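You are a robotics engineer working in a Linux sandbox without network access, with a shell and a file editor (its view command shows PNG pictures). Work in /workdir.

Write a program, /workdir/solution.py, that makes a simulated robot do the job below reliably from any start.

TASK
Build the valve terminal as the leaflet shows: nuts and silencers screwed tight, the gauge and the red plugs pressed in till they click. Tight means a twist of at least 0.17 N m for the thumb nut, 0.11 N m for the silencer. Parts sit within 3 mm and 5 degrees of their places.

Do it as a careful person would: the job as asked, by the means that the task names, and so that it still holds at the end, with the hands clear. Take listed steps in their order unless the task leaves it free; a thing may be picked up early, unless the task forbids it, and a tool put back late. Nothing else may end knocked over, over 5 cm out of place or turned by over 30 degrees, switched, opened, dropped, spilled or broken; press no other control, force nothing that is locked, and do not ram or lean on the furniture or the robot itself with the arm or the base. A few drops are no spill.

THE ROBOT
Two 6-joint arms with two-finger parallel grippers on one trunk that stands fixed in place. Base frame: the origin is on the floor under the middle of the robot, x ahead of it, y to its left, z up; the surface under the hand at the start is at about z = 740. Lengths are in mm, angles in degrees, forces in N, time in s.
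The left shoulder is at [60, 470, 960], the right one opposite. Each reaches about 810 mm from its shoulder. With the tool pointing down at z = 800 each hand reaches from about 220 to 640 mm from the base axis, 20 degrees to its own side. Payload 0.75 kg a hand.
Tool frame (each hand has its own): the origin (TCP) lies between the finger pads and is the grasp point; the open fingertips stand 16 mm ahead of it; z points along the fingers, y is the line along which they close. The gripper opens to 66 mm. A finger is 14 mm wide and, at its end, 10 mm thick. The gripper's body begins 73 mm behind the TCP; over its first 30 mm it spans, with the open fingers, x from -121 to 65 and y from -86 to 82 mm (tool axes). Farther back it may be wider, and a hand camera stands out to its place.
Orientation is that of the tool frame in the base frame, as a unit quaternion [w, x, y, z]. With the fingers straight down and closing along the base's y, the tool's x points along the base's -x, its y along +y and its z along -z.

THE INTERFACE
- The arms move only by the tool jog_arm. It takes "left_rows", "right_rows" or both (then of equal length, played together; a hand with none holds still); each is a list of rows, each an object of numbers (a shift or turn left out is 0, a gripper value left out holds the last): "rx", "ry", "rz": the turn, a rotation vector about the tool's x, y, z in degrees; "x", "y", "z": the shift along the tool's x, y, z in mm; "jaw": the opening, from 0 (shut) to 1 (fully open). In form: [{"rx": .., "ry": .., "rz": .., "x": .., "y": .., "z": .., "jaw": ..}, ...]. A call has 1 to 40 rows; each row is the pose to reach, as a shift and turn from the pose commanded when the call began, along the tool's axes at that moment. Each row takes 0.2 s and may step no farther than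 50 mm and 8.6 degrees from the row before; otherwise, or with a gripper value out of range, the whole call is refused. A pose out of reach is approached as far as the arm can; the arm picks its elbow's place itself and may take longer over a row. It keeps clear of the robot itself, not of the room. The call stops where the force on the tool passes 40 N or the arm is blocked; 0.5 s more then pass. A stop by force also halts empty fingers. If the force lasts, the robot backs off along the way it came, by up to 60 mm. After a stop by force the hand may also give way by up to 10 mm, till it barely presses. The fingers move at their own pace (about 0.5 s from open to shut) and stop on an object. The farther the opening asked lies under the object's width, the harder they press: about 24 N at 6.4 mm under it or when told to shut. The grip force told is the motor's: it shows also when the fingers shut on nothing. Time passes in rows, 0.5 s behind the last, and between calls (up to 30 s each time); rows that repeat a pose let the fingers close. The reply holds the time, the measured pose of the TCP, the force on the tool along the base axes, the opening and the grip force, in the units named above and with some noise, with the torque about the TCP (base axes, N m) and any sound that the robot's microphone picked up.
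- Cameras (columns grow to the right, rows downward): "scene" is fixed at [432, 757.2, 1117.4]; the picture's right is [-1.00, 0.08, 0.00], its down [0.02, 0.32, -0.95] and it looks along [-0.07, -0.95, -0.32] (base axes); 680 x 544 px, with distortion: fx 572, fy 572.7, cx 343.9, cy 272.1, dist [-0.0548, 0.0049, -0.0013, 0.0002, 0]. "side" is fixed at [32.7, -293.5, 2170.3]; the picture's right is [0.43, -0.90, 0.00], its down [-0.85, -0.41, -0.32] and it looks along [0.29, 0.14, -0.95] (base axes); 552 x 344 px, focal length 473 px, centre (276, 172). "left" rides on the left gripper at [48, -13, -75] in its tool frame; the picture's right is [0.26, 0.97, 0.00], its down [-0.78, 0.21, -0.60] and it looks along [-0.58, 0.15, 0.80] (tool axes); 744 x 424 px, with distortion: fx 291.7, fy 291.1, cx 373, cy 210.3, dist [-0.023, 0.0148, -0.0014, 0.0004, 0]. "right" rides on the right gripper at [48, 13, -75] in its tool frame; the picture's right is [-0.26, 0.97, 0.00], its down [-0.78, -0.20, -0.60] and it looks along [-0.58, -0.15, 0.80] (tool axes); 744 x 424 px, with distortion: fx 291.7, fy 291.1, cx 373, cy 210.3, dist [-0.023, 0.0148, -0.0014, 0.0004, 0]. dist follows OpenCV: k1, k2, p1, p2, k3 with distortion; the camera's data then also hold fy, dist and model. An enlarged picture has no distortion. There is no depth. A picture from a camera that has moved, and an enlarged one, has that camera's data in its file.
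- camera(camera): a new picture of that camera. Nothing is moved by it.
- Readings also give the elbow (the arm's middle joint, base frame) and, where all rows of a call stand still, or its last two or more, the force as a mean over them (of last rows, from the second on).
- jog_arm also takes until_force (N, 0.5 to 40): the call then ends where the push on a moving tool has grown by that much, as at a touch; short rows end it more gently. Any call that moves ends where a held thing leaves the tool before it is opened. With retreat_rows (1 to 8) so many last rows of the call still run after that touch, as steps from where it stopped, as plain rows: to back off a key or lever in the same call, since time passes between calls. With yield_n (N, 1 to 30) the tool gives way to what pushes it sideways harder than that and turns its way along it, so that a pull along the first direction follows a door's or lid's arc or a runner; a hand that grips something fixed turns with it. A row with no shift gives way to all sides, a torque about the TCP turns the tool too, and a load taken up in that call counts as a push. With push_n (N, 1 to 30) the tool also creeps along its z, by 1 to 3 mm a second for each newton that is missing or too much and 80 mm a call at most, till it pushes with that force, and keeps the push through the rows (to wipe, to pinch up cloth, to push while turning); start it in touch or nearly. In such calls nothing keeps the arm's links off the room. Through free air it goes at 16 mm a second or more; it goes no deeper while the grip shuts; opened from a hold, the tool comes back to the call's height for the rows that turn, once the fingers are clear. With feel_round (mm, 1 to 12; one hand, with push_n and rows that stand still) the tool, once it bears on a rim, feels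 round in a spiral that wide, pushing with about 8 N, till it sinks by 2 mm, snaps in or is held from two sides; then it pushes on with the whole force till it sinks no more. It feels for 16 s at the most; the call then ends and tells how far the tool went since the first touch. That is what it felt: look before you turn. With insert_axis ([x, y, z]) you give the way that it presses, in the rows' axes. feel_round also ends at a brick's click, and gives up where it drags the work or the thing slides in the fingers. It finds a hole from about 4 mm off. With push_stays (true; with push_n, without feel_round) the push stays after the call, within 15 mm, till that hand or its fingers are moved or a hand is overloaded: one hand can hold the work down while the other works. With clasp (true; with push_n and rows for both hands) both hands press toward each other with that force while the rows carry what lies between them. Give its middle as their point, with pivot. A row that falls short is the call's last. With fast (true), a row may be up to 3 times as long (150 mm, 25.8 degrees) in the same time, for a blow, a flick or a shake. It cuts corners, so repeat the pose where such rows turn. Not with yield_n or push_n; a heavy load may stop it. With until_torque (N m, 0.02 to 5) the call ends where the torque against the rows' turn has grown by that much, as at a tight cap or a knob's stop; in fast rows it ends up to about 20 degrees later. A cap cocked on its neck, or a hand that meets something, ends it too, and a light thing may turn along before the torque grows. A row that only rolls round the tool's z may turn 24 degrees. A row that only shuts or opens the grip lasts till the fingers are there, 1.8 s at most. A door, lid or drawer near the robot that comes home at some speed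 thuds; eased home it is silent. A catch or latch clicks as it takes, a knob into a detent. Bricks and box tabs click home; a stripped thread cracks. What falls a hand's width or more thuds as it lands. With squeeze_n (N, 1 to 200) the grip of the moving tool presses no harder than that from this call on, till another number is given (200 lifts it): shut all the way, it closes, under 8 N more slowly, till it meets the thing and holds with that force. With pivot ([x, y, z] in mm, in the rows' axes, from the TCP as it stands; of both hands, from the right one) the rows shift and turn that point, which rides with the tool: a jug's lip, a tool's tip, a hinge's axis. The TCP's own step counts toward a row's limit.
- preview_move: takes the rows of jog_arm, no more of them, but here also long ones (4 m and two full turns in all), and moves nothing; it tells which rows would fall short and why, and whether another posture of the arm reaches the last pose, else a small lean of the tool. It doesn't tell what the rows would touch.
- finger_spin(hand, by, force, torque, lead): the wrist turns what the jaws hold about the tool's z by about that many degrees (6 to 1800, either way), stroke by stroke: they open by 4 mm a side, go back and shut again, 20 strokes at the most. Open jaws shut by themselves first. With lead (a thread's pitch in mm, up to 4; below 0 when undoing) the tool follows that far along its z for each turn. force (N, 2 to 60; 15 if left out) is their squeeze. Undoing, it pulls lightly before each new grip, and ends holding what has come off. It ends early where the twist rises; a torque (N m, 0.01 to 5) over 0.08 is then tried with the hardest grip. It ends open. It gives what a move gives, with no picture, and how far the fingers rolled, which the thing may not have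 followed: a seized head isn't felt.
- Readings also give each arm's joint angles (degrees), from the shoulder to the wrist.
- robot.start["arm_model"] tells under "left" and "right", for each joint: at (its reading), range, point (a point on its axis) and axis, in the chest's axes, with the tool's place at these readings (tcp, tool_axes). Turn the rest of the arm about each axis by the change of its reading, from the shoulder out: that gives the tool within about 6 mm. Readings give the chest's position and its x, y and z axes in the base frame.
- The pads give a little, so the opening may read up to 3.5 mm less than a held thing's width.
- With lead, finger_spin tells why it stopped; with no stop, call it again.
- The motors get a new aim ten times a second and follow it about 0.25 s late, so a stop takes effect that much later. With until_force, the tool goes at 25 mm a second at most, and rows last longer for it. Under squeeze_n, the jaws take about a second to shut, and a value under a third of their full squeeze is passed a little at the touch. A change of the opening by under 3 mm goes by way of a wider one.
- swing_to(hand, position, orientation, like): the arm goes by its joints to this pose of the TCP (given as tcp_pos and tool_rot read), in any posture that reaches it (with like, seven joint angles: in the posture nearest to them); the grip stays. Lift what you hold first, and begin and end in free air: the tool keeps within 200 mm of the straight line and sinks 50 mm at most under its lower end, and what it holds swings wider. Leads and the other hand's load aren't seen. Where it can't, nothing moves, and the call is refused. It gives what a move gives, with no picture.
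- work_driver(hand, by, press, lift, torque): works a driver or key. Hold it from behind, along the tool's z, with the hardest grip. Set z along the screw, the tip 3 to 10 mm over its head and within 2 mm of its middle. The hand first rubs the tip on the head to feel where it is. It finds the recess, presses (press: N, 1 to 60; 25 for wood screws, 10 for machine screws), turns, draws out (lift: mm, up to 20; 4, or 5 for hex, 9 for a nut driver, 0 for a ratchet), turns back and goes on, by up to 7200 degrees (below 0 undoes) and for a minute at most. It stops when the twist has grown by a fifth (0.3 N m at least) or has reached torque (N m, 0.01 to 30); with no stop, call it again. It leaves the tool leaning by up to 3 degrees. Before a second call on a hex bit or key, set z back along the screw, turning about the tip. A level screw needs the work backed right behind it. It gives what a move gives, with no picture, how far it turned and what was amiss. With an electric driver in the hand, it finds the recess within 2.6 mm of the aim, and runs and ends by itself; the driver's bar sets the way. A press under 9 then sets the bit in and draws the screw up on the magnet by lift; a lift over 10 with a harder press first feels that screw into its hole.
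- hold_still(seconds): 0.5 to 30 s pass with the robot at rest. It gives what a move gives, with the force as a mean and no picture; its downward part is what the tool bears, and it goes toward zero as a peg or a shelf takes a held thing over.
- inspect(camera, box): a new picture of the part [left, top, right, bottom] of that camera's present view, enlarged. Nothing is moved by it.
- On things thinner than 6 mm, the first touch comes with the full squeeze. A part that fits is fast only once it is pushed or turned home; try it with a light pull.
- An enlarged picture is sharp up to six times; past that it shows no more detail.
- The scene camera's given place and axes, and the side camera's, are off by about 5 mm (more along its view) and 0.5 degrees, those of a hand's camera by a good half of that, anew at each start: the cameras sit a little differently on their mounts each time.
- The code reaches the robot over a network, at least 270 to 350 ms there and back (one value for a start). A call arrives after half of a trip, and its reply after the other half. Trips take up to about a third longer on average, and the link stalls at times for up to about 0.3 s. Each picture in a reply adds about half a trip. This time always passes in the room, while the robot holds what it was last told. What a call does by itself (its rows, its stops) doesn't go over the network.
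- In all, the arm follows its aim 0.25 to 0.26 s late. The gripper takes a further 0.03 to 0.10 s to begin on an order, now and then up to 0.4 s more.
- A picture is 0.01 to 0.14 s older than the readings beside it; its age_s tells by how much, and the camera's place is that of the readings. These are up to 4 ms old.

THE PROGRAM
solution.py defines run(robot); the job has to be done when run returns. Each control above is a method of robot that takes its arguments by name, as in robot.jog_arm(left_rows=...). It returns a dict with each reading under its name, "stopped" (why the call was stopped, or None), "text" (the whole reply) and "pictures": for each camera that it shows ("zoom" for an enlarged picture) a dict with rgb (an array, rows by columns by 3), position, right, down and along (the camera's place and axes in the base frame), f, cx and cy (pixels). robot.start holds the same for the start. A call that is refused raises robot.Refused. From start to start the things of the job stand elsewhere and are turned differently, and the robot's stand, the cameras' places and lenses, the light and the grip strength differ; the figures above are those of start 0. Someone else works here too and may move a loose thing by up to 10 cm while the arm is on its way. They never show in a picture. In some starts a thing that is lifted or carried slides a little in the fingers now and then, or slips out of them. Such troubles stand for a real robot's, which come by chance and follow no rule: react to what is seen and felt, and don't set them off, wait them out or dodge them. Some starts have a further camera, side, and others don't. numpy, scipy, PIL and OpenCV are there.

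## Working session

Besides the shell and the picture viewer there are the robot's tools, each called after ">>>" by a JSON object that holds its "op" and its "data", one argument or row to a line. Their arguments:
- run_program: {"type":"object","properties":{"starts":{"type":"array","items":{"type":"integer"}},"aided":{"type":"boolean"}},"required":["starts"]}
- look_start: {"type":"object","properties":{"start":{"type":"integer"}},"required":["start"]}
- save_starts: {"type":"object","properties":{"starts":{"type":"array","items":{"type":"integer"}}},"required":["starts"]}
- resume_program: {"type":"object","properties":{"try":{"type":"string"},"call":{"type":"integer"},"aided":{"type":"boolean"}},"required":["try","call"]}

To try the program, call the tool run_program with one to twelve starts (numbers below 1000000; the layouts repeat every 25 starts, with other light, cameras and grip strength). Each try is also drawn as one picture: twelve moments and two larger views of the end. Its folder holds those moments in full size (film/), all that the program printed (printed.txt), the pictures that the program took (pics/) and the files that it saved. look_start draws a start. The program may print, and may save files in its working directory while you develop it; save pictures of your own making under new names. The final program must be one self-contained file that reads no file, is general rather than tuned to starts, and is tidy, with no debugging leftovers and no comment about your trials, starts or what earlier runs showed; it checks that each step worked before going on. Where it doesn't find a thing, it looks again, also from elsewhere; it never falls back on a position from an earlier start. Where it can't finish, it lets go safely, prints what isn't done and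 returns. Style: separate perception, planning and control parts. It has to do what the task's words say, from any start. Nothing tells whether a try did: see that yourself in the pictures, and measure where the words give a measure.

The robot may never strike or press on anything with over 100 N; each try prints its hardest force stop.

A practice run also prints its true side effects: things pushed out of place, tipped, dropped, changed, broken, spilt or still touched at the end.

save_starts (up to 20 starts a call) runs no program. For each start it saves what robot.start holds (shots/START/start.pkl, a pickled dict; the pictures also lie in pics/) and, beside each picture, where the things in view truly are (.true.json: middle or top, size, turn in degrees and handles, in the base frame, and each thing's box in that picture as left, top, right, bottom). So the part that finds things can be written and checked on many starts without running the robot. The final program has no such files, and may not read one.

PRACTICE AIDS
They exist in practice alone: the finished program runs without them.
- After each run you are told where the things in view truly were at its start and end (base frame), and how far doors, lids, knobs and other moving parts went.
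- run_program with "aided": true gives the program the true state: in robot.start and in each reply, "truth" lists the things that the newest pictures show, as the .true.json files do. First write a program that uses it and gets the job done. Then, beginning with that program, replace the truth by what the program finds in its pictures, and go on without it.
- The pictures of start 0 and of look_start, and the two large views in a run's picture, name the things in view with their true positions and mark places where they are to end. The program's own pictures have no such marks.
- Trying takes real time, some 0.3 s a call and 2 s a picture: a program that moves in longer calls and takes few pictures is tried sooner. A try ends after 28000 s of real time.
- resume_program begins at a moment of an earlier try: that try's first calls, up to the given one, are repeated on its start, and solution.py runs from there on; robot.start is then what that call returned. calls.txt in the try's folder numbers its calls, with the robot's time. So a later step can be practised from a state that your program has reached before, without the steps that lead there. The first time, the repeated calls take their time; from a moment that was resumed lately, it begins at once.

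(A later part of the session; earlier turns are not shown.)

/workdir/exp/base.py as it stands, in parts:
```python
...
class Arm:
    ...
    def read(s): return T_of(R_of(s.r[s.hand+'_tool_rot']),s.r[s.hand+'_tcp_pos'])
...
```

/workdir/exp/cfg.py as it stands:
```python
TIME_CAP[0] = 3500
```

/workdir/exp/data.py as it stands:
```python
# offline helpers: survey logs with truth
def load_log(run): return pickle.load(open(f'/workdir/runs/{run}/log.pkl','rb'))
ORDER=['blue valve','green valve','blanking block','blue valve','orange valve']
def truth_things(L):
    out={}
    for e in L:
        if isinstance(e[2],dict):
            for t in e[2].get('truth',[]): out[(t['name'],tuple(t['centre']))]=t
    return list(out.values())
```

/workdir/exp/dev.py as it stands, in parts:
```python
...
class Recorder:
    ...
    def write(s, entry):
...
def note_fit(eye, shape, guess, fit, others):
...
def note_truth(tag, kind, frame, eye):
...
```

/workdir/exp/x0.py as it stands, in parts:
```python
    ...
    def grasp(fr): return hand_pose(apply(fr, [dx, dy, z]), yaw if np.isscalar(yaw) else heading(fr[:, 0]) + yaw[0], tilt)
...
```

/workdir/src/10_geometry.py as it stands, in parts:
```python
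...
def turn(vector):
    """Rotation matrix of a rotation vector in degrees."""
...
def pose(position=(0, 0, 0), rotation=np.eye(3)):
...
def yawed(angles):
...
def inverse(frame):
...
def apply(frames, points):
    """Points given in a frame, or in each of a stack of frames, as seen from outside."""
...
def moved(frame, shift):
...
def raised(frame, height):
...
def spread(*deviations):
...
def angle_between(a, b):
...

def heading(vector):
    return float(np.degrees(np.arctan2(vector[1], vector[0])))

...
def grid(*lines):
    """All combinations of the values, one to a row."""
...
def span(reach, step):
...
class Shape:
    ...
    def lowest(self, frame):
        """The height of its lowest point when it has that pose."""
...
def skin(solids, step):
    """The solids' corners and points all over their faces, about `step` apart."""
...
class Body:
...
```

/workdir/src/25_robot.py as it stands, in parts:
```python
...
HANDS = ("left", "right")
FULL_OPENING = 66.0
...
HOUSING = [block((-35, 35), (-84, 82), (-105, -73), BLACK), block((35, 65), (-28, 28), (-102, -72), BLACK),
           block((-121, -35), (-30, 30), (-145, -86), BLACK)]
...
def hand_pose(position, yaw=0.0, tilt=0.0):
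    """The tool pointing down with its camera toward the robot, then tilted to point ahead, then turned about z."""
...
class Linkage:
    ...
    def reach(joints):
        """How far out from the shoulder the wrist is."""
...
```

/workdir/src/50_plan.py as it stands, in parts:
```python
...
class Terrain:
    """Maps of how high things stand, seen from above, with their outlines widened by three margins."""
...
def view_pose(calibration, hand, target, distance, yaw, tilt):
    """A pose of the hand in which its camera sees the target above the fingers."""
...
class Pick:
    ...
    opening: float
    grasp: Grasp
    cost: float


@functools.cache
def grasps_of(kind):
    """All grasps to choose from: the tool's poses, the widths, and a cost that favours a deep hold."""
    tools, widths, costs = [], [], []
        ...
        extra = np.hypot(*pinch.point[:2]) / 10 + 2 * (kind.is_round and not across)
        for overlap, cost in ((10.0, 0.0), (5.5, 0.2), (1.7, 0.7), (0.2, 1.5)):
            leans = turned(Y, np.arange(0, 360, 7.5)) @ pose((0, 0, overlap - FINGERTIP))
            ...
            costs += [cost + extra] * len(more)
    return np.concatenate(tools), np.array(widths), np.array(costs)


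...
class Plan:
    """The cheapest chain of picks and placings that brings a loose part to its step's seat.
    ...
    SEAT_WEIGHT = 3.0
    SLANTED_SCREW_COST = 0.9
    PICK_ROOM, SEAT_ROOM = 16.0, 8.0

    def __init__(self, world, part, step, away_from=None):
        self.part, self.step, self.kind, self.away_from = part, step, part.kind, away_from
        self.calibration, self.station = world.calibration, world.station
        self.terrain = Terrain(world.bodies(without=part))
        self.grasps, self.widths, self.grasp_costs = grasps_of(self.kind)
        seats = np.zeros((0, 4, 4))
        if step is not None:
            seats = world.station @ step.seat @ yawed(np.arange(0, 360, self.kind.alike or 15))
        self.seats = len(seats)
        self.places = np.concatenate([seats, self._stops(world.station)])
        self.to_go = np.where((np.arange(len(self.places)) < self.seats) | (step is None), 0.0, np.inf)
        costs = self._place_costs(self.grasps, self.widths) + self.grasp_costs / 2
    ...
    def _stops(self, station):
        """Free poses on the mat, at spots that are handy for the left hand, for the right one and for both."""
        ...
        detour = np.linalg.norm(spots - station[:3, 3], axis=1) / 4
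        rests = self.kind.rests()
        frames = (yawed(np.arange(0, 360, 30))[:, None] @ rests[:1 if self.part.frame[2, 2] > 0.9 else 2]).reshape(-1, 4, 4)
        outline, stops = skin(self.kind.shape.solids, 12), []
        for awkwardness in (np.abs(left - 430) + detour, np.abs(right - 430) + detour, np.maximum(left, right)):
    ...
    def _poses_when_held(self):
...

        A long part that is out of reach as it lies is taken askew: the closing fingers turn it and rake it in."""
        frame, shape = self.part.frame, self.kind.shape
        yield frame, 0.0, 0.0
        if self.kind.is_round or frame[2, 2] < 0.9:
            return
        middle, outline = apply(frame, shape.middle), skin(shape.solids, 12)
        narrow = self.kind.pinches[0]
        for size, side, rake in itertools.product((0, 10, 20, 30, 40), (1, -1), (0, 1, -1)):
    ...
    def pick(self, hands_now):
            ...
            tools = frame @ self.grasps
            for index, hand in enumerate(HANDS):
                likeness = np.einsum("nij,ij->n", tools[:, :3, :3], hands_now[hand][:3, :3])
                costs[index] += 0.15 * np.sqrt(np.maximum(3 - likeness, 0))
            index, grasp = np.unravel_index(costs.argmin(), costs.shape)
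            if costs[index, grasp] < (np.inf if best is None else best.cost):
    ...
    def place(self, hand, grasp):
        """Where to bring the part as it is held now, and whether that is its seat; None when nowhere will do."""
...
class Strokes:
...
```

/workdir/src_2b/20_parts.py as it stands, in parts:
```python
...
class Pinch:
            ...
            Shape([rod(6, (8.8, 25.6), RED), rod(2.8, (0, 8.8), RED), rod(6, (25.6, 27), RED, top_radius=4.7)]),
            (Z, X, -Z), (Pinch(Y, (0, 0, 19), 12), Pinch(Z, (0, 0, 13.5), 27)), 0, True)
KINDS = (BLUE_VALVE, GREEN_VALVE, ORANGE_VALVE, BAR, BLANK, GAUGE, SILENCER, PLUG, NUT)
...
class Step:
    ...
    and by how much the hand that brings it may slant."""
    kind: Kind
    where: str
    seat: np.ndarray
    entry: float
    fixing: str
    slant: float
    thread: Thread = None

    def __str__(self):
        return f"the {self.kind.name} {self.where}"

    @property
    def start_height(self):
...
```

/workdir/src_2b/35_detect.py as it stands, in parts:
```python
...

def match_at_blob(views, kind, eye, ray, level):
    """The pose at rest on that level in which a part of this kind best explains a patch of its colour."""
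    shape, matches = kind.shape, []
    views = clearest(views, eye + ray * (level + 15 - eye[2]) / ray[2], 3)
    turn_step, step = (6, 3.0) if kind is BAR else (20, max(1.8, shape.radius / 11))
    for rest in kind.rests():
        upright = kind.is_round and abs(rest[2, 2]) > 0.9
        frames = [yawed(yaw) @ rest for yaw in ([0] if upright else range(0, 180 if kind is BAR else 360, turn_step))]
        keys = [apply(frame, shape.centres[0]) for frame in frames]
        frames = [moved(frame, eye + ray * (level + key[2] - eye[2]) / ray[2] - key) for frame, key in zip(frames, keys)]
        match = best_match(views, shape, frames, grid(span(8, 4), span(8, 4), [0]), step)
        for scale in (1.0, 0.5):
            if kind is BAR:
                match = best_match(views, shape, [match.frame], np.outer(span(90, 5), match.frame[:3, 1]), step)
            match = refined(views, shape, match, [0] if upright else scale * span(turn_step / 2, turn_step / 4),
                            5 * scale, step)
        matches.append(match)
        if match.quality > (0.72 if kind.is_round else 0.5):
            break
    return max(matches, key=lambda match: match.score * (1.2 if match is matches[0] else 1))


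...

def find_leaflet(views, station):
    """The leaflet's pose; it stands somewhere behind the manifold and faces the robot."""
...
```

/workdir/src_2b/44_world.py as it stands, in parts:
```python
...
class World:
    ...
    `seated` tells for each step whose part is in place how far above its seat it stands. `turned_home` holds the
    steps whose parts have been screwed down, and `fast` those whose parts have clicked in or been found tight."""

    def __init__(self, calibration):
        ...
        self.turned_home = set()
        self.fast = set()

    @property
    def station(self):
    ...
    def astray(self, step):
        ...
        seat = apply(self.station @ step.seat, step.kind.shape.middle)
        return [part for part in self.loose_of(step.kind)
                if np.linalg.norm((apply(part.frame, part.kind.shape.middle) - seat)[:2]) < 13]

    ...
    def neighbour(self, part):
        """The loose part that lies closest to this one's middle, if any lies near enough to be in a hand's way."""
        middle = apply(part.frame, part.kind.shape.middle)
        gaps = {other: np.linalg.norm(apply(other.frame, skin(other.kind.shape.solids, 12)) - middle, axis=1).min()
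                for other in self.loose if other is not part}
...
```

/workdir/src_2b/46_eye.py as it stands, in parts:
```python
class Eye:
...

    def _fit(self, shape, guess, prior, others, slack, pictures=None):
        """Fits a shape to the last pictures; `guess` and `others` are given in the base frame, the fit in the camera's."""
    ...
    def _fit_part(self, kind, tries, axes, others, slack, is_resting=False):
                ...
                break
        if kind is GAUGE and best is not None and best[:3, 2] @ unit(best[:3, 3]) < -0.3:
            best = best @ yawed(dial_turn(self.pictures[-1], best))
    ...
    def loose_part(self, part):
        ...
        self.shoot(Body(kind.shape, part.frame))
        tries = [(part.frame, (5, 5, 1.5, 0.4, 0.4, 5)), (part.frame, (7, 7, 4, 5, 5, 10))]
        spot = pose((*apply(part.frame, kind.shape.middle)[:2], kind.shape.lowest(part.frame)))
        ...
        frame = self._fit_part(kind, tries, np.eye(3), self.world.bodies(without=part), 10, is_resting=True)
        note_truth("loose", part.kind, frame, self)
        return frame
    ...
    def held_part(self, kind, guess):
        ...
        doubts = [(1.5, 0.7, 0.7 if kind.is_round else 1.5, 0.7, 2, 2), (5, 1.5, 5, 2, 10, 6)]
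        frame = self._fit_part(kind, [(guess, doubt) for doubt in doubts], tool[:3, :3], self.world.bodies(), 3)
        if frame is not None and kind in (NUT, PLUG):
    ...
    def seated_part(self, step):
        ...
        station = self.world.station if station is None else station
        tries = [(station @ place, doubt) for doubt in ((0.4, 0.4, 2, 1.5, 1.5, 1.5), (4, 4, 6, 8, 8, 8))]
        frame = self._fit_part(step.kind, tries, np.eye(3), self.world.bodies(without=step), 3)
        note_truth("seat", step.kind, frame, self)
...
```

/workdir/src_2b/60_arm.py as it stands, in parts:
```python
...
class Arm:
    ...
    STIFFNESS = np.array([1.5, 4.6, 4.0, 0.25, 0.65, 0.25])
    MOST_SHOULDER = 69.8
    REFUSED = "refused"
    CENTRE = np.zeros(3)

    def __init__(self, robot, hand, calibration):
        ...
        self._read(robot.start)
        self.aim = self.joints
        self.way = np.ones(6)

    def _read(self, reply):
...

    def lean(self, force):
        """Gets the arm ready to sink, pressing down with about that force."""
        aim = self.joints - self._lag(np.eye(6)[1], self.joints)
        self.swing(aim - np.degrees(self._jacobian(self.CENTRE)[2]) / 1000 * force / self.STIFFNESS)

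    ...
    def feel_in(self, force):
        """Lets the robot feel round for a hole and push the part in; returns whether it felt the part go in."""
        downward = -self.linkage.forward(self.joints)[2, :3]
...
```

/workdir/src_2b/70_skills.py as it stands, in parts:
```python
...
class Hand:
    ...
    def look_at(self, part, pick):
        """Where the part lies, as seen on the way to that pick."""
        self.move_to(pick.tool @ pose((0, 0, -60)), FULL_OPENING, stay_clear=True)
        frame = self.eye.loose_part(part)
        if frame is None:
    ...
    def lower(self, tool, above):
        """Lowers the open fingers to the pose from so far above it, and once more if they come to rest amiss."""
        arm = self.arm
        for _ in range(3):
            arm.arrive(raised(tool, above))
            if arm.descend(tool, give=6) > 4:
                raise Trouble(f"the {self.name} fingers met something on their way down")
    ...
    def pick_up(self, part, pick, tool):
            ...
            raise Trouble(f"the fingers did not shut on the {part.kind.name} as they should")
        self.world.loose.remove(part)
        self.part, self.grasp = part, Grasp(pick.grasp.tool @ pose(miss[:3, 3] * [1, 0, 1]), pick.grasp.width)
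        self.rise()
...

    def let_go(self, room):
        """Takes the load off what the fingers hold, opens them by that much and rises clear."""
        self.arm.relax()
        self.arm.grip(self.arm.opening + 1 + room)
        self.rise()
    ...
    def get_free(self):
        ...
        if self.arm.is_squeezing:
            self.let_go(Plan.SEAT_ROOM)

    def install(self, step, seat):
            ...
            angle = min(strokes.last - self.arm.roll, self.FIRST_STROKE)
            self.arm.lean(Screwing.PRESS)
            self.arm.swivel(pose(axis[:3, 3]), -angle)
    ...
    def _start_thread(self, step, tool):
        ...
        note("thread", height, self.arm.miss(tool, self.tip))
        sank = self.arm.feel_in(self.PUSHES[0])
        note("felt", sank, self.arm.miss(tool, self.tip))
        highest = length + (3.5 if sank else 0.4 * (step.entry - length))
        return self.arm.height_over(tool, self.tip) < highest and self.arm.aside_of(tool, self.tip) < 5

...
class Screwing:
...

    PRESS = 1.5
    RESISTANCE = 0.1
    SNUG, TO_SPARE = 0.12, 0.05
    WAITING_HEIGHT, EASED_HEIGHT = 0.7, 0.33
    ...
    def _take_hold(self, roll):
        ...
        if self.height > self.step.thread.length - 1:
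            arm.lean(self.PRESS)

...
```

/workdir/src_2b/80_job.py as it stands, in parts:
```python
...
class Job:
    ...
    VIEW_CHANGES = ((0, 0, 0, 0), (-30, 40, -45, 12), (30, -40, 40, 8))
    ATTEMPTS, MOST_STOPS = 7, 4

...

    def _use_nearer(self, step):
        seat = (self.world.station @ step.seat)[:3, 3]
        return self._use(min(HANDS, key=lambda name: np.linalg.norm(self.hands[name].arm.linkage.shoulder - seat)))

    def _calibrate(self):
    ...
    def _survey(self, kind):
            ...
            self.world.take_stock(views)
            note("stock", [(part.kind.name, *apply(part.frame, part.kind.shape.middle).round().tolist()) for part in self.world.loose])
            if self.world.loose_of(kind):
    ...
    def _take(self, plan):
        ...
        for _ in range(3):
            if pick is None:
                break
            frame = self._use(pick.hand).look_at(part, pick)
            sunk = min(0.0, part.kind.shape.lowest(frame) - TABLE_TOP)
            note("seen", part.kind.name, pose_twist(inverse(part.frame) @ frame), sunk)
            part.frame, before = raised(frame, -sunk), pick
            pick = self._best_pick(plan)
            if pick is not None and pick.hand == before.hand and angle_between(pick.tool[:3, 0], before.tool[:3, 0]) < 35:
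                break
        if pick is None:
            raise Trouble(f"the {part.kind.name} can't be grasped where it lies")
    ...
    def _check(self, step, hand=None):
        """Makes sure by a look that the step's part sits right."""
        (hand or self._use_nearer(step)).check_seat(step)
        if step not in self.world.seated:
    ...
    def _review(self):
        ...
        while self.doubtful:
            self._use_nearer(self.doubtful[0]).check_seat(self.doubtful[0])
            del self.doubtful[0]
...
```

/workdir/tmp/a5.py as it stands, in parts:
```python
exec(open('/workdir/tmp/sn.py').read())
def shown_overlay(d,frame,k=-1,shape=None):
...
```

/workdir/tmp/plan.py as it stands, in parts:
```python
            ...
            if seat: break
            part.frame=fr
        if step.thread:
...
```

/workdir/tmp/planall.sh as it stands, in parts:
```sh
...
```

```bash
cd /workdir && cat > tmp/sub.py <<'E'
def sub(f,a,b,n=1):
    import glob
    f=glob.glob('/workdir/src/'+f+'*')[0]
    s=open(f).read(); assert s.count(a)>=1,(f,a); assert n!=1 or s.count(a)==1,(f,a,s.count(a)); open(f,'w').write(s.replace(a,b))
E
python3 - <<'E'
import sys; sys.path.insert(0,'/workdir/tmp')
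from sub import sub
# world
sub('44','''    kind: Kind
    frame: np.ndarray

''','''    kind: Kind
    frame: np.ndarray

    @property
    def middle(self):
        return apply(self.frame, self.kind.shape.middle)

    @property
    def is_upright(self):
        return self.frame[2, 2] > 0.9

''')
sub('44','''steps whose parts have been screwed down, and `fast` those whose parts have clicked in or been found tight."""''',
'''steps whose parts have been screwed down, and `fast` those whose parts have clicked in or been found tight.
    `failed_picks` are the poses in which a hand has not got hold of a part."""''')
sub('44','''        self.fast = set()
''','''        self.fast = set()
        self.failed_picks = []
''')
sub('44','''        return [part for part in self.loose_of(step.kind)
                if np.linalg.norm((apply(part.frame, part.kind.shape.middle) - seat)[:2]) < 13]''',
'''        return [part for part in self.loose_of(step.kind) if np.linalg.norm((part.middle - seat)[:2]) < 13]''')
sub('44','''        middle = apply(part.frame, part.kind.shape.middle)
        gaps = {other: np.linalg.norm(apply(other.frame, skin(other.kind.shape.solids, 12)) - middle, axis=1).min()''',
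'''        gaps = {other: np.linalg.norm(apply(other.frame, skin(other.kind.shape.solids, 12)) - part.middle, axis=1).min()''')
# plan
sub('50','((10.0, 0.0), (5.5, 0.2), (1.7, 0.7), (0.2, 1.5))','((10.0, 0.0), (5.5, 0.2), (3.6, 0.45), (1.7, 0.9), (0.2, 1.6))')
sub('50','''        self.calibration, self.station = world.calibration, world.station
        self.terrain = Terrain(world.bodies(without=part))
        self.grasps, self.widths, self.grasp_costs = grasps_of(self.kind)
        seats = np.zeros((0, 4, 4))
        if step is not None:
            seats = world.station @ step.seat @ yawed(np.arange(0, 360, self.kind.alike or 15))
        self.seats = len(seats)
        self.places = np.concatenate([seats, self._stops(world.station)])
''','''        self.calibration, self.station, self.failed_picks = world.calibration, world.station, world.failed_picks
        self.terrain = Terrain(world.bodies(without=part))
        self.grasps, self.widths, self.grasp_costs = grasps_of(self.kind)
        self._link_places()

    def correct(self, frame):
        """Takes note of the part's true pose; one that turns out not to stand upright needs more kinds of stop."""
        was_upright, self.part.frame = self.part.is_upright, frame
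        if was_upright and not self.part.is_upright:
            self._link_places()

    def _link_places(self):
        seats, step = np.zeros((0, 4, 4)), self.step
        if step is not None:
            seats = self.station @ step.seat @ yawed(np.arange(0, 360, self.kind.alike or 15))
        self.seats = len(seats)
        self.places = np.concatenate([seats, self._stops(self.station)])
''')
sub('50','''        rests = self.kind.rests()
        frames = (yawed(np.arange(0, 360, 30))[:, None] @ rests[:1 if self.part.frame[2, 2] > 0.9 else 2]).reshape(-1, 4, 4)
''','''        rests = self.kind.rests()[:1 if self.part.is_upright else 2 if self.kind.is_round else 5]
        frames = (yawed(np.arange(0, 360, 30))[:, None] @ rests).reshape(-1, 4, 4)
''')
sub('50','''        A long part that is out of reach as it lies is taken askew: the closing fingers turn it and rake it in."""
        frame, shape = self.part.frame, self.kind.shape
        yield frame, 0.0, 0.0
        if self.kind.is_round or frame[2, 2] < 0.9:
            return
        middle, outline = apply(frame, shape.middle), skin(shape.solids, 12)
''','''        A round part on its head is the same at any turn. A long part that is out of reach as it lies is taken
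        askew: the closing fingers turn it and rake it in."""
        frame = self.part.frame
        for yaw in range(0, 360, 15) if self.kind.is_round and frame[2, 2] < -0.9 else (0,):
            yield frame @ yawed(yaw), 0.0, 0.0
        if self.kind.is_round or not self.part.is_upright:
            return
        middle, outline = self.part.middle, skin(self.kind.shape.solids, 12)
''')
sub('50','''            for index, hand in enumerate(HANDS):
                likeness = np.einsum("nij,ij->n", tools[:, :3, :3], hands_now[hand][:3, :3])
                costs[index] += 0.15 * np.sqrt(np.maximum(3 - likeness, 0))
''','''            costs += np.radians([turns_from(hands_now[hand], tools) for hand in HANDS]) / 8
            for failed in self.failed_picks:
                is_near = np.linalg.norm(tools[:, :3, 3] - failed[:3, 3], axis=1) < 25
                costs += self.FAILURE_COST * (is_near & (turns_from(failed, tools) < 20))
''')
sub('50','''    SLANTED_SCREW_COST = 0.9
''','''    SLANTED_SCREW_COST = 0.9
    FAILURE_COST = 2.0
''')
sub('10','''def heading(vector):''','''def turns_from(frame, frames):
    """By how much each of the frames is turned from that one."""
    return np.degrees(np.arccos(np.clip((np.einsum("nij,ij->n", frames[:, :3, :3], frame[:3, :3]) - 1) / 2, -1, 1)))


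def heading(vector):''')
# detect: the first rest gets a second chance at the place that the best one has found
sub('35','''    turn_step, step = (6, 3.0) if kind is BAR else (20, max(1.8, shape.radius / 11))
    for rest in kind.rests():
        upright = kind.is_round and abs(rest[2, 2]) > 0.9
        frames = [yawed(yaw) @ rest for yaw in ([0] if upright else range(0, 180 if kind is BAR else 360, turn_step))]
        keys = [apply(frame, shape.centres[0]) for frame in frames]
        frames = [moved(frame, eye + ray * (level + key[2] - eye[2]) / ray[2] - key) for frame, key in zip(frames, keys)]
        match = best_match(views, shape, frames, grid(span(8, 4), span(8, 4), [0]), step)
        for scale in (1.0, 0.5):
            if kind is BAR:
                match = best_match(views, shape, [match.frame], np.outer(span(90, 5), match.frame[:3, 1]), step)
            match = refined(views, shape, match, [0] if upright else scale * span(turn_step / 2, turn_step / 4),
                            5 * scale, step)
        matches.append(match)
        if match.quality > (0.72 if kind.is_round else 0.5):
            break
    return max(matches, key=lambda match: match.score * (1.2 if match is matches[0] else 1))
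''','''    for rest in kind.rests():
        matches.append(match_at_rest(views, kind, rest, eye, ray, level))
        if matches[-1].quality > (0.72 if kind.is_round else 0.5):
            break
    best = max(matches, key=lambda match: match.score)
    if best is matches[0]:
        return best
    again = match_at_rest(views, kind, kind.rests()[0], apply(best.frame, kind.shape.centres[0]), -Z, level)
    standing = max(matches[0], again, key=lambda match: match.score)
    return standing if 1.25 * standing.score > best.score else best
''')
sub('35','''def match_at_blob(views, kind, eye, ray, level):
    """The pose at rest on that level in which a part of this kind best explains a patch of its colour."""
    shape, matches = kind.shape, []
''','''def match_at_rest(views, kind, rest, eye, ray, level):
    """The best pose of a part that rests that way on the level, with its first solid on the ray."""
    shape, on_end = kind.shape, kind.is_round and abs(rest[2, 2]) > 0.9
    turn_step, step = (6, 3.0) if kind is BAR else (20, max(1.8, shape.radius / 11))
    frames = [yawed(yaw) @ rest for yaw in ([0] if on_end else range(0, 180 if kind is BAR else 360, turn_step))]
    keys = [apply(frame, shape.centres[0]) for frame in frames]
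    frames = [moved(frame, eye + ray * (level + key[2] - eye[2]) / ray[2] - key) for frame, key in zip(frames, keys)]
    match = best_match(views, shape, frames, grid(span(8, 4), span(8, 4), [0]), step)
    for scale in (1.0, 0.5):
        if kind is BAR:
            match = best_match(views, shape, [match.frame], np.outer(span(90, 5), match.frame[:3, 1]), step)
        match = refined(views, shape, match, [0] if on_end else scale * span(turn_step / 2, turn_step / 4), 5 * scale, step)
    return match


def match_at_blob(views, kind, eye, ray, level):
    """The pose at rest on that level in which a part of this kind best explains a patch of its colour.

    Standing upright is favoured, and tried again where another rest does better."""
    matches = []
''')
# bar slide
sub('35','''def find_leaflet(''','''def bar_slide(picture, frame, others):
    """How far a bar whose long edges fit must slide along itself to cover the brass that the picture shows."""
    along = span(250, 1)
    seen = apply(frame, grid((-5.5, 5.5), along, [10]))
    pixels = picture.project(seen)
    shown = picture.shows(pixels, 2) & (seen[:, 2] > 15) & (cast_rays(others, picture.rays(pixels)).depth > seen[:, 2] - 8)
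    strip = cv2.remap(picture.rgb, pixels[None].astype(np.float32), None, cv2.INTER_LINEAR)
    is_brass = colour_misfits(strip)[palette_indices(BRASS), 0] < 0.6 * WORST_MISFIT
    votes = (shown * np.where(is_brass, 1, -1)).reshape(2, -1).sum(0)
    return along[np.argmax(np.convolve(votes, np.ones(int(2 * BAR.shape.corners[:, 1].max()) + 1), "same") - 0.3 * np.abs(along))]


def find_leaflet(''')
E
sed -n 1,200p tmp/a5.py | head -20; ls tmp/snap | sed 's/.*_[0-9]\{4\}_//' | sort | uniq -c
```

```text
exec(open('/workdir/tmp/sn.py').read())
def shown_overlay(d,frame,k=-1,shape=None):
    back=inverse(d['camera']); pic=d['pictures'][k]; fr=back@frame
    s=sample_edges(pic,Body(shape or d['K'].shape,fr),others_cam(d),back[:3,2],3,3.5)
    im=pic.rgb[:,:,::-1].copy(); known=np.linalg.norm(s.contrast,axis=1)>10
    sh=edges_shown(pic,s,fr); col=np.zeros((len(known),3),int)+(255,0,255); col[known]=np.where(sh[:,None],(0,255,0),(0,0,255))
    for p,c in zip(s.pixels,col): cv2.circle(im,tuple(np.round(p).astype(int).tolist()),1,c.tolist(),-1)
    return im
if __name__=='__main__':
  ims=[];L=[]
  for a in sys.argv[1].split(','):
    pat,n=a.split(':'); d=snap(files(pat)[int(n)])
    fr,fit=refit(d,d['guess'],d['doubts'][0]); ims.append(shown_overlay(d,fr)); L.append('%s %.2f'%(d['name'],fit.support))
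  montage(ims,'/workdir/tmp/o.png',cols=2,w=744,labels=L)
    102 held_bar.pkl
     45 held_block.pkl
     13 held_gauge.pkl
     63 held_nut.pkl
     60 held_plug.pkl
     28 held_silencer.pkl
    162 held_valve.pkl
     27 loose_bar.pkl
     21 loose_block.pkl
     10 loose_gauge.pkl
     34 loose_nut.pkl
     28 loose_plug.pkl
     14 loose_silencer.pkl
     78 loose_valve.pkl
     28 seat_bar.pkl
     19 seat_block.pkl
     11 seat_gauge.pkl
     95 seat_nut.pkl
     58 seat_plug.pkl
     20 seat_silencer.pkl
    130 seat_valve.pkl
```

```bash
cd /workdir && cat > tmp/c1.py <<'E'
exec(open('/workdir/tmp/sn.py').read())
import collections
res=collections.defaultdict(list)
for pat,step in (('loose_nut',2),('loose_plug',3),('loose_gauge',2),('loose_silencer',3),('loose_valve',10),('loose_block',5)):
  for f in files(pat)[::step]:
    d=snap(f); K=d['K']; fr=d['frame']
    if fr is None or fr[2,2]<0.99: continue
    t=truth_of(d,fr)
    if t is None or t['tilt']>10: continue
    spot=pose((*apply(fr,K.shape.middle)[:2],K.shape.lowest(fr)))
    out=[]
    for rest in K.rests():
        yaws=[0] if K.is_round and abs(rest[2,2])>.9 else range(0,360,90)
        best=0
        for y in yaws:
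            if rest[2,2]>.99 and y: continue
            g=spot@yawed(y+heading(fr[:,0]))@rest
            F,fit=refit(d,g,(5,5,1.5,.4,.4,5),slack=10,axes=np.eye(3))
            best=max(best,fit.support-0.035*max(abs(K.shape.lowest(F)-K.shape.lowest(g))-2,0))
        out.append(best)
    res[pat].append(out)
  print(pat,' | '.join(' '.join('%d'%(100*v) for v in o) for o in res[pat]),flush=True)
E
time ./py tmp/c1.py
```

```text
loose_nut 96 64 78 | 98 60 83 | 97 55 79 | 94 54 65 | 88 55 84 | 96 87 69 | 87 51 65 | 97 53 79 | 89 61 66 | 77 51 38 | 86 62 87 | 92 64 68 | 65 35 62 | 75 32 69 | 81 51 63 | 76 60 69
loose_plug 100 56 100 | 100 57 100 | 100 43 100 | 100 52 95 | 100 57 98 | 100 58 100 | 100 50 100 | 100 38 100 | 100 50 99
loose_gauge 89 34 41 | 99 24 43 | 100 35 13 | 100 40 43 | 91 33 10
loose_silencer 79 33 | 73 20 | 87 33 | 94 25
loose_valve 76 40 24 44 23 15 | 78 36 17 30 20 18 | 87 19 43 39 31 23 | 90 29 17 22 22 23 | 74 31 39 42 22 34 | 73 21 41 35 28 26 | 82 23 22 41 25 31 | 70 16 28 36 25 27
loose_block 93 69 69 18 19 74 | 99 51 51 66 66 97 | 98 32 37 56 60 100 | 97 64 55 29 30 83 | 98 65 61 23 24 76
real	5m16.229s
user	7m2.606s
sys	0m1.999s
```

```bash
cd /workdir && python3 - <<'E'
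import sys; sys.path.insert(0,'/workdir/tmp')
from sub import sub
sub('20','''(Z, X, -Z), (Pinch(Y, (0, 0, 19), 12)''','''(Z, X), (Pinch(Y, (0, 0, 19), 12)''')
s=open('/workdir/src/46_eye.py').read()
a=s.index('    def _fit(self, shape'); b=s.index('        if kind is GAUGE and best')
s=s[:a]+'''    def _in_view(self, bodies):
        """The bodies and the fingers in the camera's frame."""
        return [Body(body.shape, inverse(self.camera) @ body.frame) for body in bodies + [self._fingers()]]

    def _fit(self, shape, guess, prior, others, slack, pictures=None):
        """Fits a shape to the last pictures; `guess` and `others` are given in the base frame, the fit in the camera's."""
        back = inverse(self.camera)
        fit = fit_shape(pictures or self.pictures, shape, back @ guess, prior, self._in_view(others), back[:3, 2], slack)
        note_fit(self, shape, back @ guess, fit, self._in_view(others))
        return fit

    def _try(self, kind, guess, doubt, axes, others, slack):
        """Fits a part from a guess with that doubt along these axes. The bar's ends are looked for all along it."""
        into_part = np.kron(np.eye(2), guess[:3, :3].T @ axes)
        fit_from = functools.partial(self._fit, kind.shape, prior=into_part @ spread(*doubt) @ into_part.T, others=others,
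                                     slack=max(slack, 2 * doubt[0]), pictures=self.pictures[::-1])
        fit = fit_from(guess)
        slide = bar_slide(self.pictures[0], fit.frame, self._in_view(others)) if kind is BAR else 0
        if abs(slide) > 3:
            note("slide", slide)
            return max(fit, fit_from(self.camera @ fit.frame @ pose(slide * Y)), key=lambda fit: fit.support)
        return fit

    def _fit_part(self, kind, rounds, axes, others, slack, is_resting=False):
        """The pose of a part, or None. Rounds of guesses, each with its doubt, are tried till one fits well.

        The first round is favoured, and for a resting part so is a pose that is upright and neither hovers nor sinks."""
        best, best_merit = None, 0.45
        for index, tries in enumerate(rounds):
            for guess, doubt in tries:
                fit = self._try(kind, guess, doubt, axes, others, slack)
                merit = fit.support - 0.12 * bool(index)
                if is_resting:
                    hovering = abs(kind.shape.lowest(self.camera @ fit.frame) - kind.shape.lowest(guess))
                    merit -= 0.035 * max(hovering - 2, 0) + 0.04 * (guess[2, 2] < 0.9)
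                if merit > best_merit and fit.samples >= 40:
                    best, best_merit = fit.frame, merit
            if best_merit > 0.72:
                break
'''+s[b:]
a=s.index('        tries = [(part.frame, (5, 5, 1.5, 0.4'); b=s.index('        note_truth("loose"')
s=s[:a]+'''        level_axis = min(part.frame[:3, :2].T, key=lambda axis: abs(axis[2]))
        spot = pose((*part.middle[:2], kind.shape.lowest(part.frame))) @ yawed(heading(level_axis))
        at_rest = []
        for rest in kind.rests():
            yaws = range(0, 360, 90 if not kind.is_round else 360 if abs(rest[2, 2]) > 0.9 else 40)
            at_rest.append([(spot @ yawed(yaw) @ rest, (5, 5, 1.5, 1, 1, 15)) for yaw in yaws])
        likely = [(part.frame, (5, 5, 1.5, 0.4, 0.4, 5))] + ([] if part.frame[2, 2] > 0.995 else at_rest.pop(0))
        rounds = [likely, [(part.frame, (7, 7, 4, 5, 5, 10))], *at_rest]
        frame = self._fit_part(kind, rounds, np.eye(3), self.world.bodies(without=part), 10, is_resting=True)
'''+s[b:]
s=s.replace('[(guess, doubt) for doubt in doubts]','[[(guess, doubt)] for doubt in doubts]')
s=s.replace('''        tries = [(station @ place, doubt) for doubt in ((0.4, 0.4, 2, 1.5, 1.5, 1.5), (4, 4, 6, 8, 8, 8))]
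        frame = self._fit_part(step.kind, tries,''','''        rounds = [[(station @ place, doubt)] for doubt in ((0.4, 0.4, 2, 1.5, 1.5, 1.5), (4, 4, 6, 8, 8, 8))]
        frame = self._fit_part(step.kind, rounds,''')
open('/workdir/src/46_eye.py','w').write(s)

sub('60','''        self.aim = self.joints
        self.relax()
        return "sank" in str(stopped)''','''        self.aim = self.joints
        self.lean(self.LIGHT_PUSH)
        return "sank" in str(stopped)''')
sub('60','''    MOST_SHOULDER = 69.8
''','''    MOST_SHOULDER = 69.8
    LIGHT_PUSH = 1.5
''')
sub('60','''        """Lets the robot feel round for a hole and push the part in; returns whether it felt the part go in."""''',
'''        """Lets the robot feel round for a hole, push the part in and stay on it; returns whether it felt it go in."""''')
sub('60','''    def lean(self, force):
        """Gets the arm ready to sink, pressing down with about that force."""''','''    def lean(self):
        """Gets the arm ready to sink, pressing down lightly and to no side."""''')
sub('60','/ 1000 * force / self.STIFFNESS','/ 1000 * self.LIGHT_PUSH / self.STIFFNESS')
sub('60','self.lean(self.LIGHT_PUSH)','self.lean()')
sub('70','self.arm.lean(Screwing.PRESS)','self.arm.lean()')
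sub('70','arm.lean(self.PRESS)','arm.lean()')
sub('70','''    PRESS = 1.5
''','')
sub('70','SNUG, TO_SPARE = 0.12, 0.05','SNUG, TO_SPARE = 0.12, 0.08')
sub('70','''    def let_go(self, room):
        """Takes the load off what the fingers hold, opens them by that much and rises clear."""
        self.arm.relax()
''','''    def let_go(self, room, relax=True):
        """Takes the load off what the fingers hold, opens them by that much and rises clear."""
        if relax:
            self.arm.relax()
''')
sub('70','''        self.let_go(Plan.SEAT_ROOM)
        if step.fixing == "press"''','''        self.let_go(Plan.SEAT_ROOM, relax=step.fixing != "press")
        if step.fixing == "press"''')
sub('70','''        sank = self.arm.feel_in(self.PUSHES[0])
        note("felt", sank, self.arm.miss(tool, self.tip))
        highest = length + (3.5 if sank else 0.4 * (step.entry - length))
        return''','''        highest = length + 0.4 * (step.entry - length)
        if height > highest and self.arm.feel_in(self.PUSHES[0]):
            highest = length + 3.5
        note("felt", highest, self.arm.miss(tool, self.tip))
        return''')
sub('70','''        """Where the part lies, as seen on the way to that pick."""
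        self.move_to(pick.tool @ pose((0, 0, -60)), FULL_OPENING, stay_clear=True)
''','''        """Where the part lies, as seen on the way to that pick, or without one from anywhere near."""
        tool = (pick.tool @ pose((0, 0, -60)) if pick else
                view_pose(self.world.calibration, self.name, part.middle, *self.SEAT_VIEWS[0]))
        self.move_to(tool, FULL_OPENING, stay_clear=True)
''')
sub('70','''        arm = self.arm
        self.reach(tool, pick.opening)
        miss''','''        arm = self.arm
        self.world.failed_picks.append(tool)
        self.reach(tool, pick.opening)
        miss''')
sub('70','''        self.world.loose.remove(part)
        self.part, self.grasp = part,''','''        self.world.failed_picks.pop()
        self.world.loose.remove(part)
        self.part, self.grasp = part,''')
sub('80','''    def _use_nearer(self, step):
        seat = (self.world.station @ step.seat)[:3, 3]
        return self._use(min(HANDS, key=lambda name: np.linalg.norm(self.hands[name].arm.linkage.shoulder - seat)))
''','''    def _use_nearer(self, point):
        return self._use(min(HANDS, key=lambda name: np.linalg.norm(self.hands[name].arm.linkage.shoulder - point)))

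    def _use_for(self, step):
        return self._use_nearer((self.world.station @ step.seat)[:3, 3])
''')
sub('80','self._use_nearer(step)','self._use_for(step)',2)
sub('80','self._use_nearer(self.doubtful[0])','self._use_for(self.doubtful[0])')
sub('80','''            if pick is None:
                break
            frame = self._use(pick.hand).look_at(part, pick)
''','''            frame = (self._use(pick.hand) if pick else self._use_nearer(part.middle)).look_at(part, pick)
''')
sub('80','''            part.frame, before = raised(frame, -sunk), pick
            pick = self._best_pick(plan)
            if pick is not None and pick.hand == before.hand and angle_between(pick.tool[:3, 0], before.tool[:3, 0]) < 35:
                break
''','''            plan.correct(raised(frame, -sunk))
            before, pick = pick, self._best_pick(plan)
            if pick is None or pick.is_like(before):
                break
''')
sub('50','''    grasp: Grasp
    cost: float
''','''    grasp: Grasp
    cost: float

    def is_like(self, other):
        return other is not None and self.hand == other.hand and angle_between(self.tool[:3, 0], other.tool[:3, 0]) < 35
''')
sub('80','ATTEMPTS, MOST_STOPS = 7, 4','ATTEMPTS, MOST_STOPS = 12, 4')
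sub('80','*apply(part.frame, part.kind.shape.middle).round()','*part.middle.round()')
E
./mk exp/cfg.py; cat > tmp/c2.py <<'E'
exec(open('/workdir/tmp/sn.py').read())
out=[]
for pat in ('loose_bar','held_bar','seat_bar'):
  for f in files(pat)[::2]:
    d=snap(f); fr=d['frame']
    if fr is None: continue
    back=inverse(d['camera']); oc=others_cam(d); t=truth_of(d,fr)
    e=(apply(fr,BAR.shape.middle)-t['centre'])@fr[:3,1] if t else np.nan
    out.append('%s%.0f:'%(pat[0],e)+','.join('%d'%(bar_slide(d['pictures'][0],back@fr@pose(s*Y),oc)+s) for s in (0,-25,25)))
print(' '.join(out))
E
time ./py tmp/c2.py
```

```text
l1:1,1,1 l4:1,1,1 l-2:1,1,1 l-2:0,-1,1 l-0:1,1,1 l0:0,0,1 l-2:1,1,1 l-6:0,0,1 l-0:0,-1,0 l5:0,0,1 l-3:1,1,1 l1:1,1,1 l8:1,1,1 l1:-1,-1,-1 h0:0,0,0 h-9:0,-1,0 h-6:-1,-2,-1 h-6:-1,-2,-1 h-6:-1,-2,-1 h4:1,1,1 h-3:-151,-151,-151 h-3:1,1,1 h-2:-1,-4,-1 h-2:0,-1,0 h-4:0,-1,1 h-3:1,1,1 h-3:1,1,2 h-3:1,1,1 h-3:0,0,1 h-4:5,5,14 h1:0,-1,0 h3:2,2,3 h-0:0,-2,0 h7:0,-1,0 h6:0,-1,0 h5:0,0,0 h5:-1,-1,-1 h-2:1,1,1 h-7:0,0,1 h-7:0,0,0 h-7:0,0,10 h-5:1,1,3 h-7:0,0,1 h-7:0,0,1 h-7:0,0,0 h-4:1,1,2 h-7:0,0,1 h-8:0,0,2 h-8:0,0,3 h6:-2,-5,-2 h-1:0,-1,0 h-5:-97,-97,-97 h-4:0,-25,5 h-5:0,-25,3 h-4:0,-25,1 h4:1,1,1 h-3:0,-17,25 h-4:1,1,1 h2:1,1,1 h1:1,1,1 h0:-4,-4,-4 h1:1,1,1 h-10:6,6,6 h6:-1,-1,-1 h-0:1,1,1 s-1:0,0,0 s2:0,0,0 s0:0,-25,0 s-2:0,0,1 s-8:0,-3,0
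real	0m6.678s
user	0m5.708s
sys	0m0.267s
```

```bash
cd /workdir && cat > tmp/c2.py <<'E'
exec(open('/workdir/tmp/sn.py').read())
ims=[];L=[]
for pat in ('loose_bar','held_bar','seat_bar'):
  for f in files(pat):
    d=snap(f); fr=d['frame']
    if fr is None: continue
    back=inverse(d['camera']); oc=others_cam(d)
    s=bar_slide(d['pictures'][0],back@fr,oc)
    if abs(s)>5 and len(ims)<6 and d['name'][:5] not in [l[:5] for l in L]: ims.append(overlay(d,fr,0)); L.append('%s %d'%(d['name'],s))
    if abs(s)>3: print(d['name'],s,end='; ')
montage(ims,'/workdir/tmp/o.png',labels=L)
E
./py tmp/c2.py
```

```text
61_0335_loose_bar 152; 52_0511_held_bar -151; 52_0515_held_bar -154; 54_0399_held_bar 5; 54_0403_held_bar -4; 61_0347_held_bar -97; 62_0489_held_bar 107; 63_0506_held_bar -4; 65_0389_held_bar 5; 65_0393_held_bar 6; 
```

View /workdir/tmp/o.png

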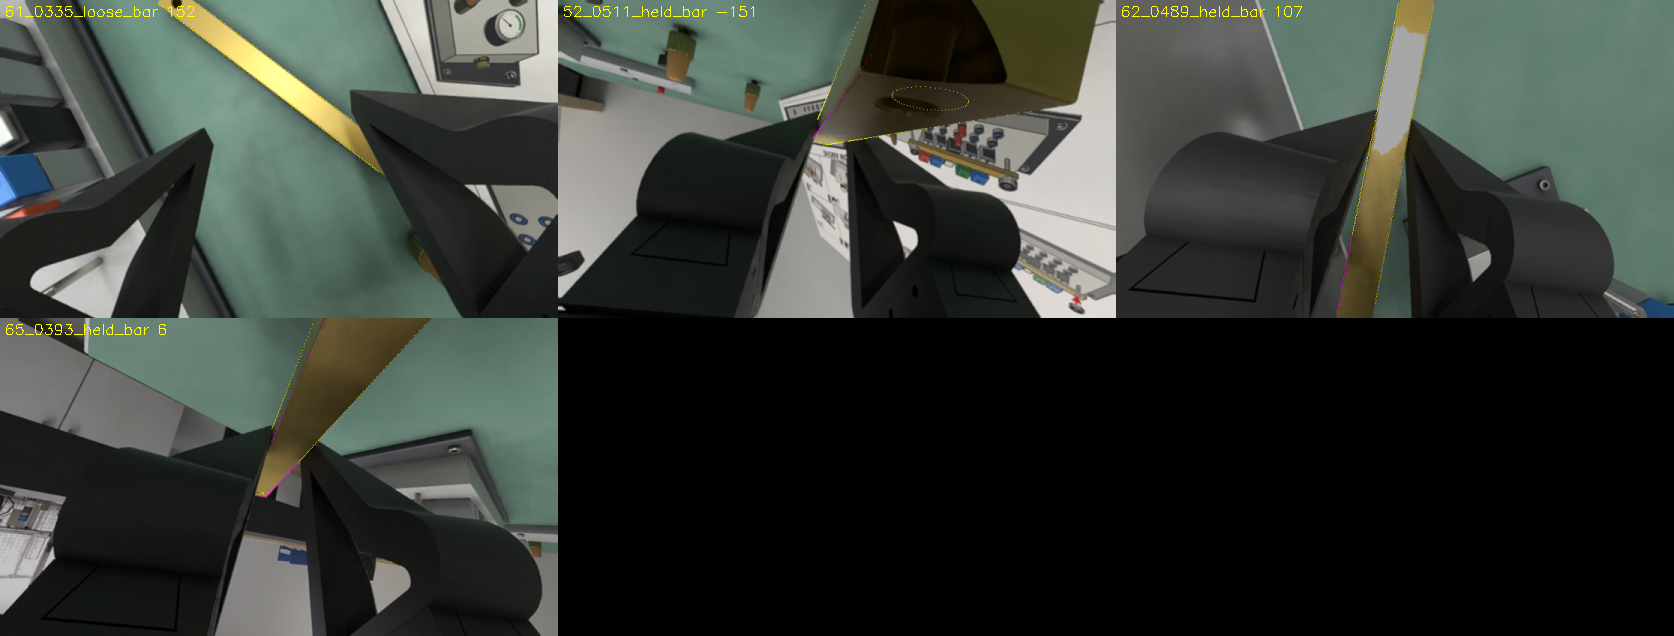

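```bash
cd /workdir && python3 - <<'E'
import sys; sys.path.insert(0,'/workdir/tmp')
from sub import sub
s=open('/workdir/src/35_detect.py').read()
a=s.index('    along = span(250, 1)'); b=s.index('def find_leaflet')
s=s[:a]+'''    half = int(BAR.shape.corners[:, 1].max())
    seen = apply(frame, grid((-5.5, 5.5), span(half + 70, 1), [10]))
    pixels = picture.project(seen)
    shown = picture.shows(pixels, 2) & (seen[:, 2] > 15) & (cast_rays(others, picture.rays(pixels)).depth > seen[:, 2] - 8)
    bright, reddish, bluish = picture.colours_at(pixels[None], 1)[0].T
    is_brass = (bluish < -0.22 * bright) & (np.abs(reddish - 0.15 * bright) < 0.25 * bright)
    votes = (shown * np.where(is_brass, 1, -1)).reshape(2, -1).sum(0)
    slides = span(70, 1)
    return slides[np.argmax(np.convolve(votes, np.ones(2 * half + 1), "valid") - 0.3 * np.abs(slides))]


'''+s[b:]
open('/workdir/src/35_detect.py','w').write(s)
sub('46','''            return max(fit, fit_from(self.camera @ fit.frame @ pose(slide * Y)), key=lambda fit: fit.support)
        return fit''','''            slid = fit_from(self.camera @ fit.frame @ pose(slide * Y))
            return slid if slid.support > fit.support + 0.03 else fit
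        return fit''')
sub('50','''    return np.concatenate(tools), np.array(widths), np.array(costs)
''','''    tools, outline = np.concatenate(tools), skin(kind.shape.solids, 12)
    in_tool = apply(np.linalg.inv(tools), outline)
    is_clear = ~np.any([np.all((in_tool > box.bottom[0] - 8) & (in_tool < box.top[2] + 8), axis=2).any(1)
                        for box in HOUSING], axis=0)
    return tools[is_clear], np.array(widths)[is_clear], np.array(costs)[is_clear]
''')
sub('50','"""All grasps to choose from: the','"""All grasps that keep the part off the housing: the')
E
./py tmp/c2.py; cat > tmp/g4.py <<'E'
import sys; ks=sys.argv[1:]; sys.argv=sys.argv[:1]; __name__='x'
exec(open('/workdir/tmp/plan.py').read())
rng=np.random.default_rng(int(ks[0])); now={h:hand_pose((0,0,0)) for h in HANDS}
for si in map(int,ks[1:]):
  step=STEPS[si]; K=step.kind
  for r,rest in enumerate(K.rests()):
    if not r: continue
    out=[]
    for n in range(3):
        k=rng.integers(25); W=world(k)
        for s in STEPS[:si]: W.loose.remove(W.loose_of(s.kind)[0]); W.seated[s]=0
        part=W.loose_of(K)[0]; part.frame=pose((*part.middle[:2],740))@yawed(rng.uniform(0,360))@rest
        t0=time.time(); P=Plan(W,part,step); s='%d:'%k
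        for n in range(5):
            pk=P.pick(now)
            if pk is None: s+=' NONE'; break
            s+=' '+desc(W,pk.hand,pk.tool).split('/')[0]
            fr,seat=P.place(pk.hand,pk.grasp); s+='>'+desc(W,pk.hand,fr@pk.grasp.tool)[1:].split('/')[0]
            if seat: break
            P.correct(fr)
        out.append(s+' %.0fs'%(time.time()-t0))
    print(K.name,r,' | '.join(out),flush=True)
E
export OMP_NUM_THREADS=1 OPENBLAS_NUM_THREADS=1; (./py tmp/g4.py 1 0 5 6 > tmp/s0.txt 2>&1 & ./py tmp/g4.py 2 4 8 10 11 > tmp/s1.txt 2>&1; wait); cat tmp/s0.txt tmp/s1.txt
```

```text
52_0511_held_bar -25; 52_0515_held_bar -70; 52_0636_held_bar -6; 56_0419_held_bar -7; 63_0506_held_bar -13; 65_0389_held_bar 7; 65_0393_held_bar 10; 65_0417_held_bar 6; blue valve 1 11: L52>37 L15>15 7s | 12: L0>0 R45>44 R15>15 8s | 20: L0>0 L37>52 L15>15 7s
blue valve 2 23: NONE 7s | 6: L0>0 L37>52 L15>15 7s | 20: L0>0 L37>52 L15>15 7s
blue valve 3 2: L44>45 L15>15 6s | 0: L0>0 R45>44 R7>7 7s | 20: L37>52 L15>15 7s
blue valve 4 8: L0>0 R52>37 R7>7 8s | 3: L37>52 L15>15 7s | 11: L0>0 L45>45 L15>15 7s
blue valve 5 22: R41>22 R37>52 R7>7 8s | 5: L18>44 L37>52 L15>15 7s | 1: L26>37 L45>45 L15>15 8s
clamp bar 1 7: NONE 1s | 18: NONE 0s | 24: NONE 0s
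thumb nut 1 23: R7>7 R37>52 L0>0 10s | 6: R7>7 R37>52 L0>0 10s | 10: R37>52 L0>0 10s
thumb nut 2 12: NONE 13s | 11: R37>52 L37>52 L0>0 12s | 19: R37>52 L37>52 L0>0 14s
blanking block 1 20: L14>14 R45>44 R15>15 7s | 6: L0>0 R45>44 R15>15 7s | 11: L0>0 R45>44 R15>15 7s
blanking block 2 2: L30>30 R45>44 R15>15 6s | 24: NONE 7s | 4: R45>44 R7>7 6s
blanking block 3 5: L0>0 R52>37 R0>0 8s | 16: R14>14 R45>45 R15>15 7s | 18: NONE 6s
blanking block 4 10: L22>22 R45>44 R15>15 7s | 5: L0>0 R52>37 R0>0 8s | 15: R45>44 R7>7 7s
blanking block 5 9: L43>52 R52>37 R0>0 8s | 9: R31>52 R52>37 R0>0 7s | 14: L37>52 R45>44 R15>15 8s
silencer 1 12: R22>22 R37>52 R0>0 9s | 24: NONE 7s | 7: R7>7 R37>52 R0>0 8s
gauge 1 14: R37>52 R0>0 9s | 17: R0>0 R52>37 R0>0 9s | 23: R45>44 R0>0 8s
gauge 2 5: R37>52 R37>52 R0>0 11s | 12: R37>52 R45>44 R0>0 13s | 21: R52>37 R37>52 R0>0 9s
red plug 1 14: R0>0 R37>52 R0>0 7s | 12: R14>14 L37>52 R22>22 R0>0 8s | 5: NONE 7s
```

```bash
cd /workdir && python3 - <<'E'
import sys; sys.path.insert(0,'/workdir/tmp')
from sub import sub
sub('50','''        rests = self.kind.rests()[:1 if self.part.is_upright else 2 if self.kind.is_round else 5]
''','''        rests = [rest for rest in self.kind.rests() if rest[2, 2] > self.part.frame[2, 2] - 0.45]
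''')
E
sed -i 's/            part.frame=fr$/            part.frame=fr/' tmp/plan.py; cp tmp/planall.txt tmp/planall_old.txt; (bash tmp/planall.sh > tmp/planall.txt 2>&1 &) ; sleep 570; cat tmp/d1.txt tmp/d2.txt | wc -l
```

```text
14
```

```bash
cd /workdir && sleep 420; pgrep -f tmp/plan.py | wc -l; cat tmp/d1.txt tmp/d2.txt | sed 's/\/e[0-9]*//g' | cut -c1-250 | grep -c .; grep -c NONE tmp/planall_old.txt; cat tmp/d1.txt tmp/d2.txt | sed 's/\/e[0-9]*//g' | python3 -c "
import sys,re
for l in sys.stdin:
    p=l.strip().split(' | '); k=p[0].split()[0]; p[0]=' '.join(p[0].split()[2:])
    print(k,' | '.join(x for x in p if 'NONE' in x or (re.match(r'\w+ (\d+)',x) and int(re.match(r'\w+ (\d+)',x)[1])>11)))"
```

```text
1
25
3
391 
0 
1 bla 13 R45~-30>45 R15>15 | cla 18 L37~40>37 L22>22
2 cla 21 L45~30r>45 L22>22
3 
4 
5 
6 cla 17 R37~-20r>37 R7>7
7 
8 
9 
10 cla 12 R37r>37 R7>7 | red 13 R7>7 R37>52 R0>0
11 cla 15 R30~-40>30 R7>7
391 
12 cla 14 L37r>37 R22>22
13 cla 13 R37~-20r>37 R0>0 | red  NONE
14 gre 12 L45>45 L14>14 | ora 12 R52>52 R0>0
15 cla 15 L37~30>37 L15>15
16 ora 13 L37~-10r>37 R37>37 R0>0
17 cla 16 R37~-30r>37 R7>7
18 
19 cla 12 R22~-40>22
20 cla 19 L45~30>45 L22>22
21 
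22 
```

```bash
cd /workdir && sleep 45; tail -2 tmp/d2.txt | cut -c1-250; grep -o "^[0-9]* \|[a-z]*  NONE\|[a-z]* [0-9][^|]*NONE" tmp/planall_old.txt | tr '\n' ' '; ./mk exp/cfg.py; timeout 500 ./py tmp/mock.py 3 0.1 "DONE,TROUBLE" | cut -c1-150 | tail -30
```

```text
22 89s thu 2 R0/e78>0/e52 | winfar -126..-27
23 69s ora 8 L15/e42>15/e117 R29/e40>29/e94 | cla  NONE | thu 6 R29/e65>29/e49 L0/e101>0/e59 | winfar -126..-27
391  0  1  2  3  4  5  6  7  8  9  10  11  thu  NONE 391  12  13  red  NONE 14  15  16  17  18  19  20  21  22  23  cla  NONE 24  Trouble with the blue valve on place 1: the blue valve is not where it was.
[0 127] TROUBLE the blue valve on place 1 the blue valve is not where it wasTraceback (most recent call last):
  File "/workdir/tmp/mock.py", line 95, in <module>
    job(R); print(R.t,R.fixed.values())
    ~~~^^^
  File "<string>", line 2535, in job
  File "<string>", line 2513, in build
  File "<string>", line 2500, in _insist
  File "<string>", line 2478, in _complete
  File "<string>", line 2429, in _fill
  File "<string>", line 2405, in _bring
  File "<string>", line 2388, in _take
  File "<string>", line 2022, in look_at
  File "<string>", line 1350, in loose_part
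  File "/workdir/tmp/mock.py", line 87, in <lambda>
    Eye._fit_part=lambda s,kind,tries,*a,**k: near(kind,tries[0][0])
                                              ~~~~^^^^^^^^^^^^^^^^^^
  File "/workdir/tmp/mock.py", line 77, in near
    ps=[p for p in TW.loose if p.kind is kind and np.linalg.norm(apply(p.frame,kind.shape.middle)-apply(frame,kind.shape.middle))<tol]
                                                                                                  ~~~~~^^^^^^^^^^^^^^^^^^^^^^^^^
  File "<string>", line 57, in apply
TypeError: tuple indices must be integers or slices, not tuple
```

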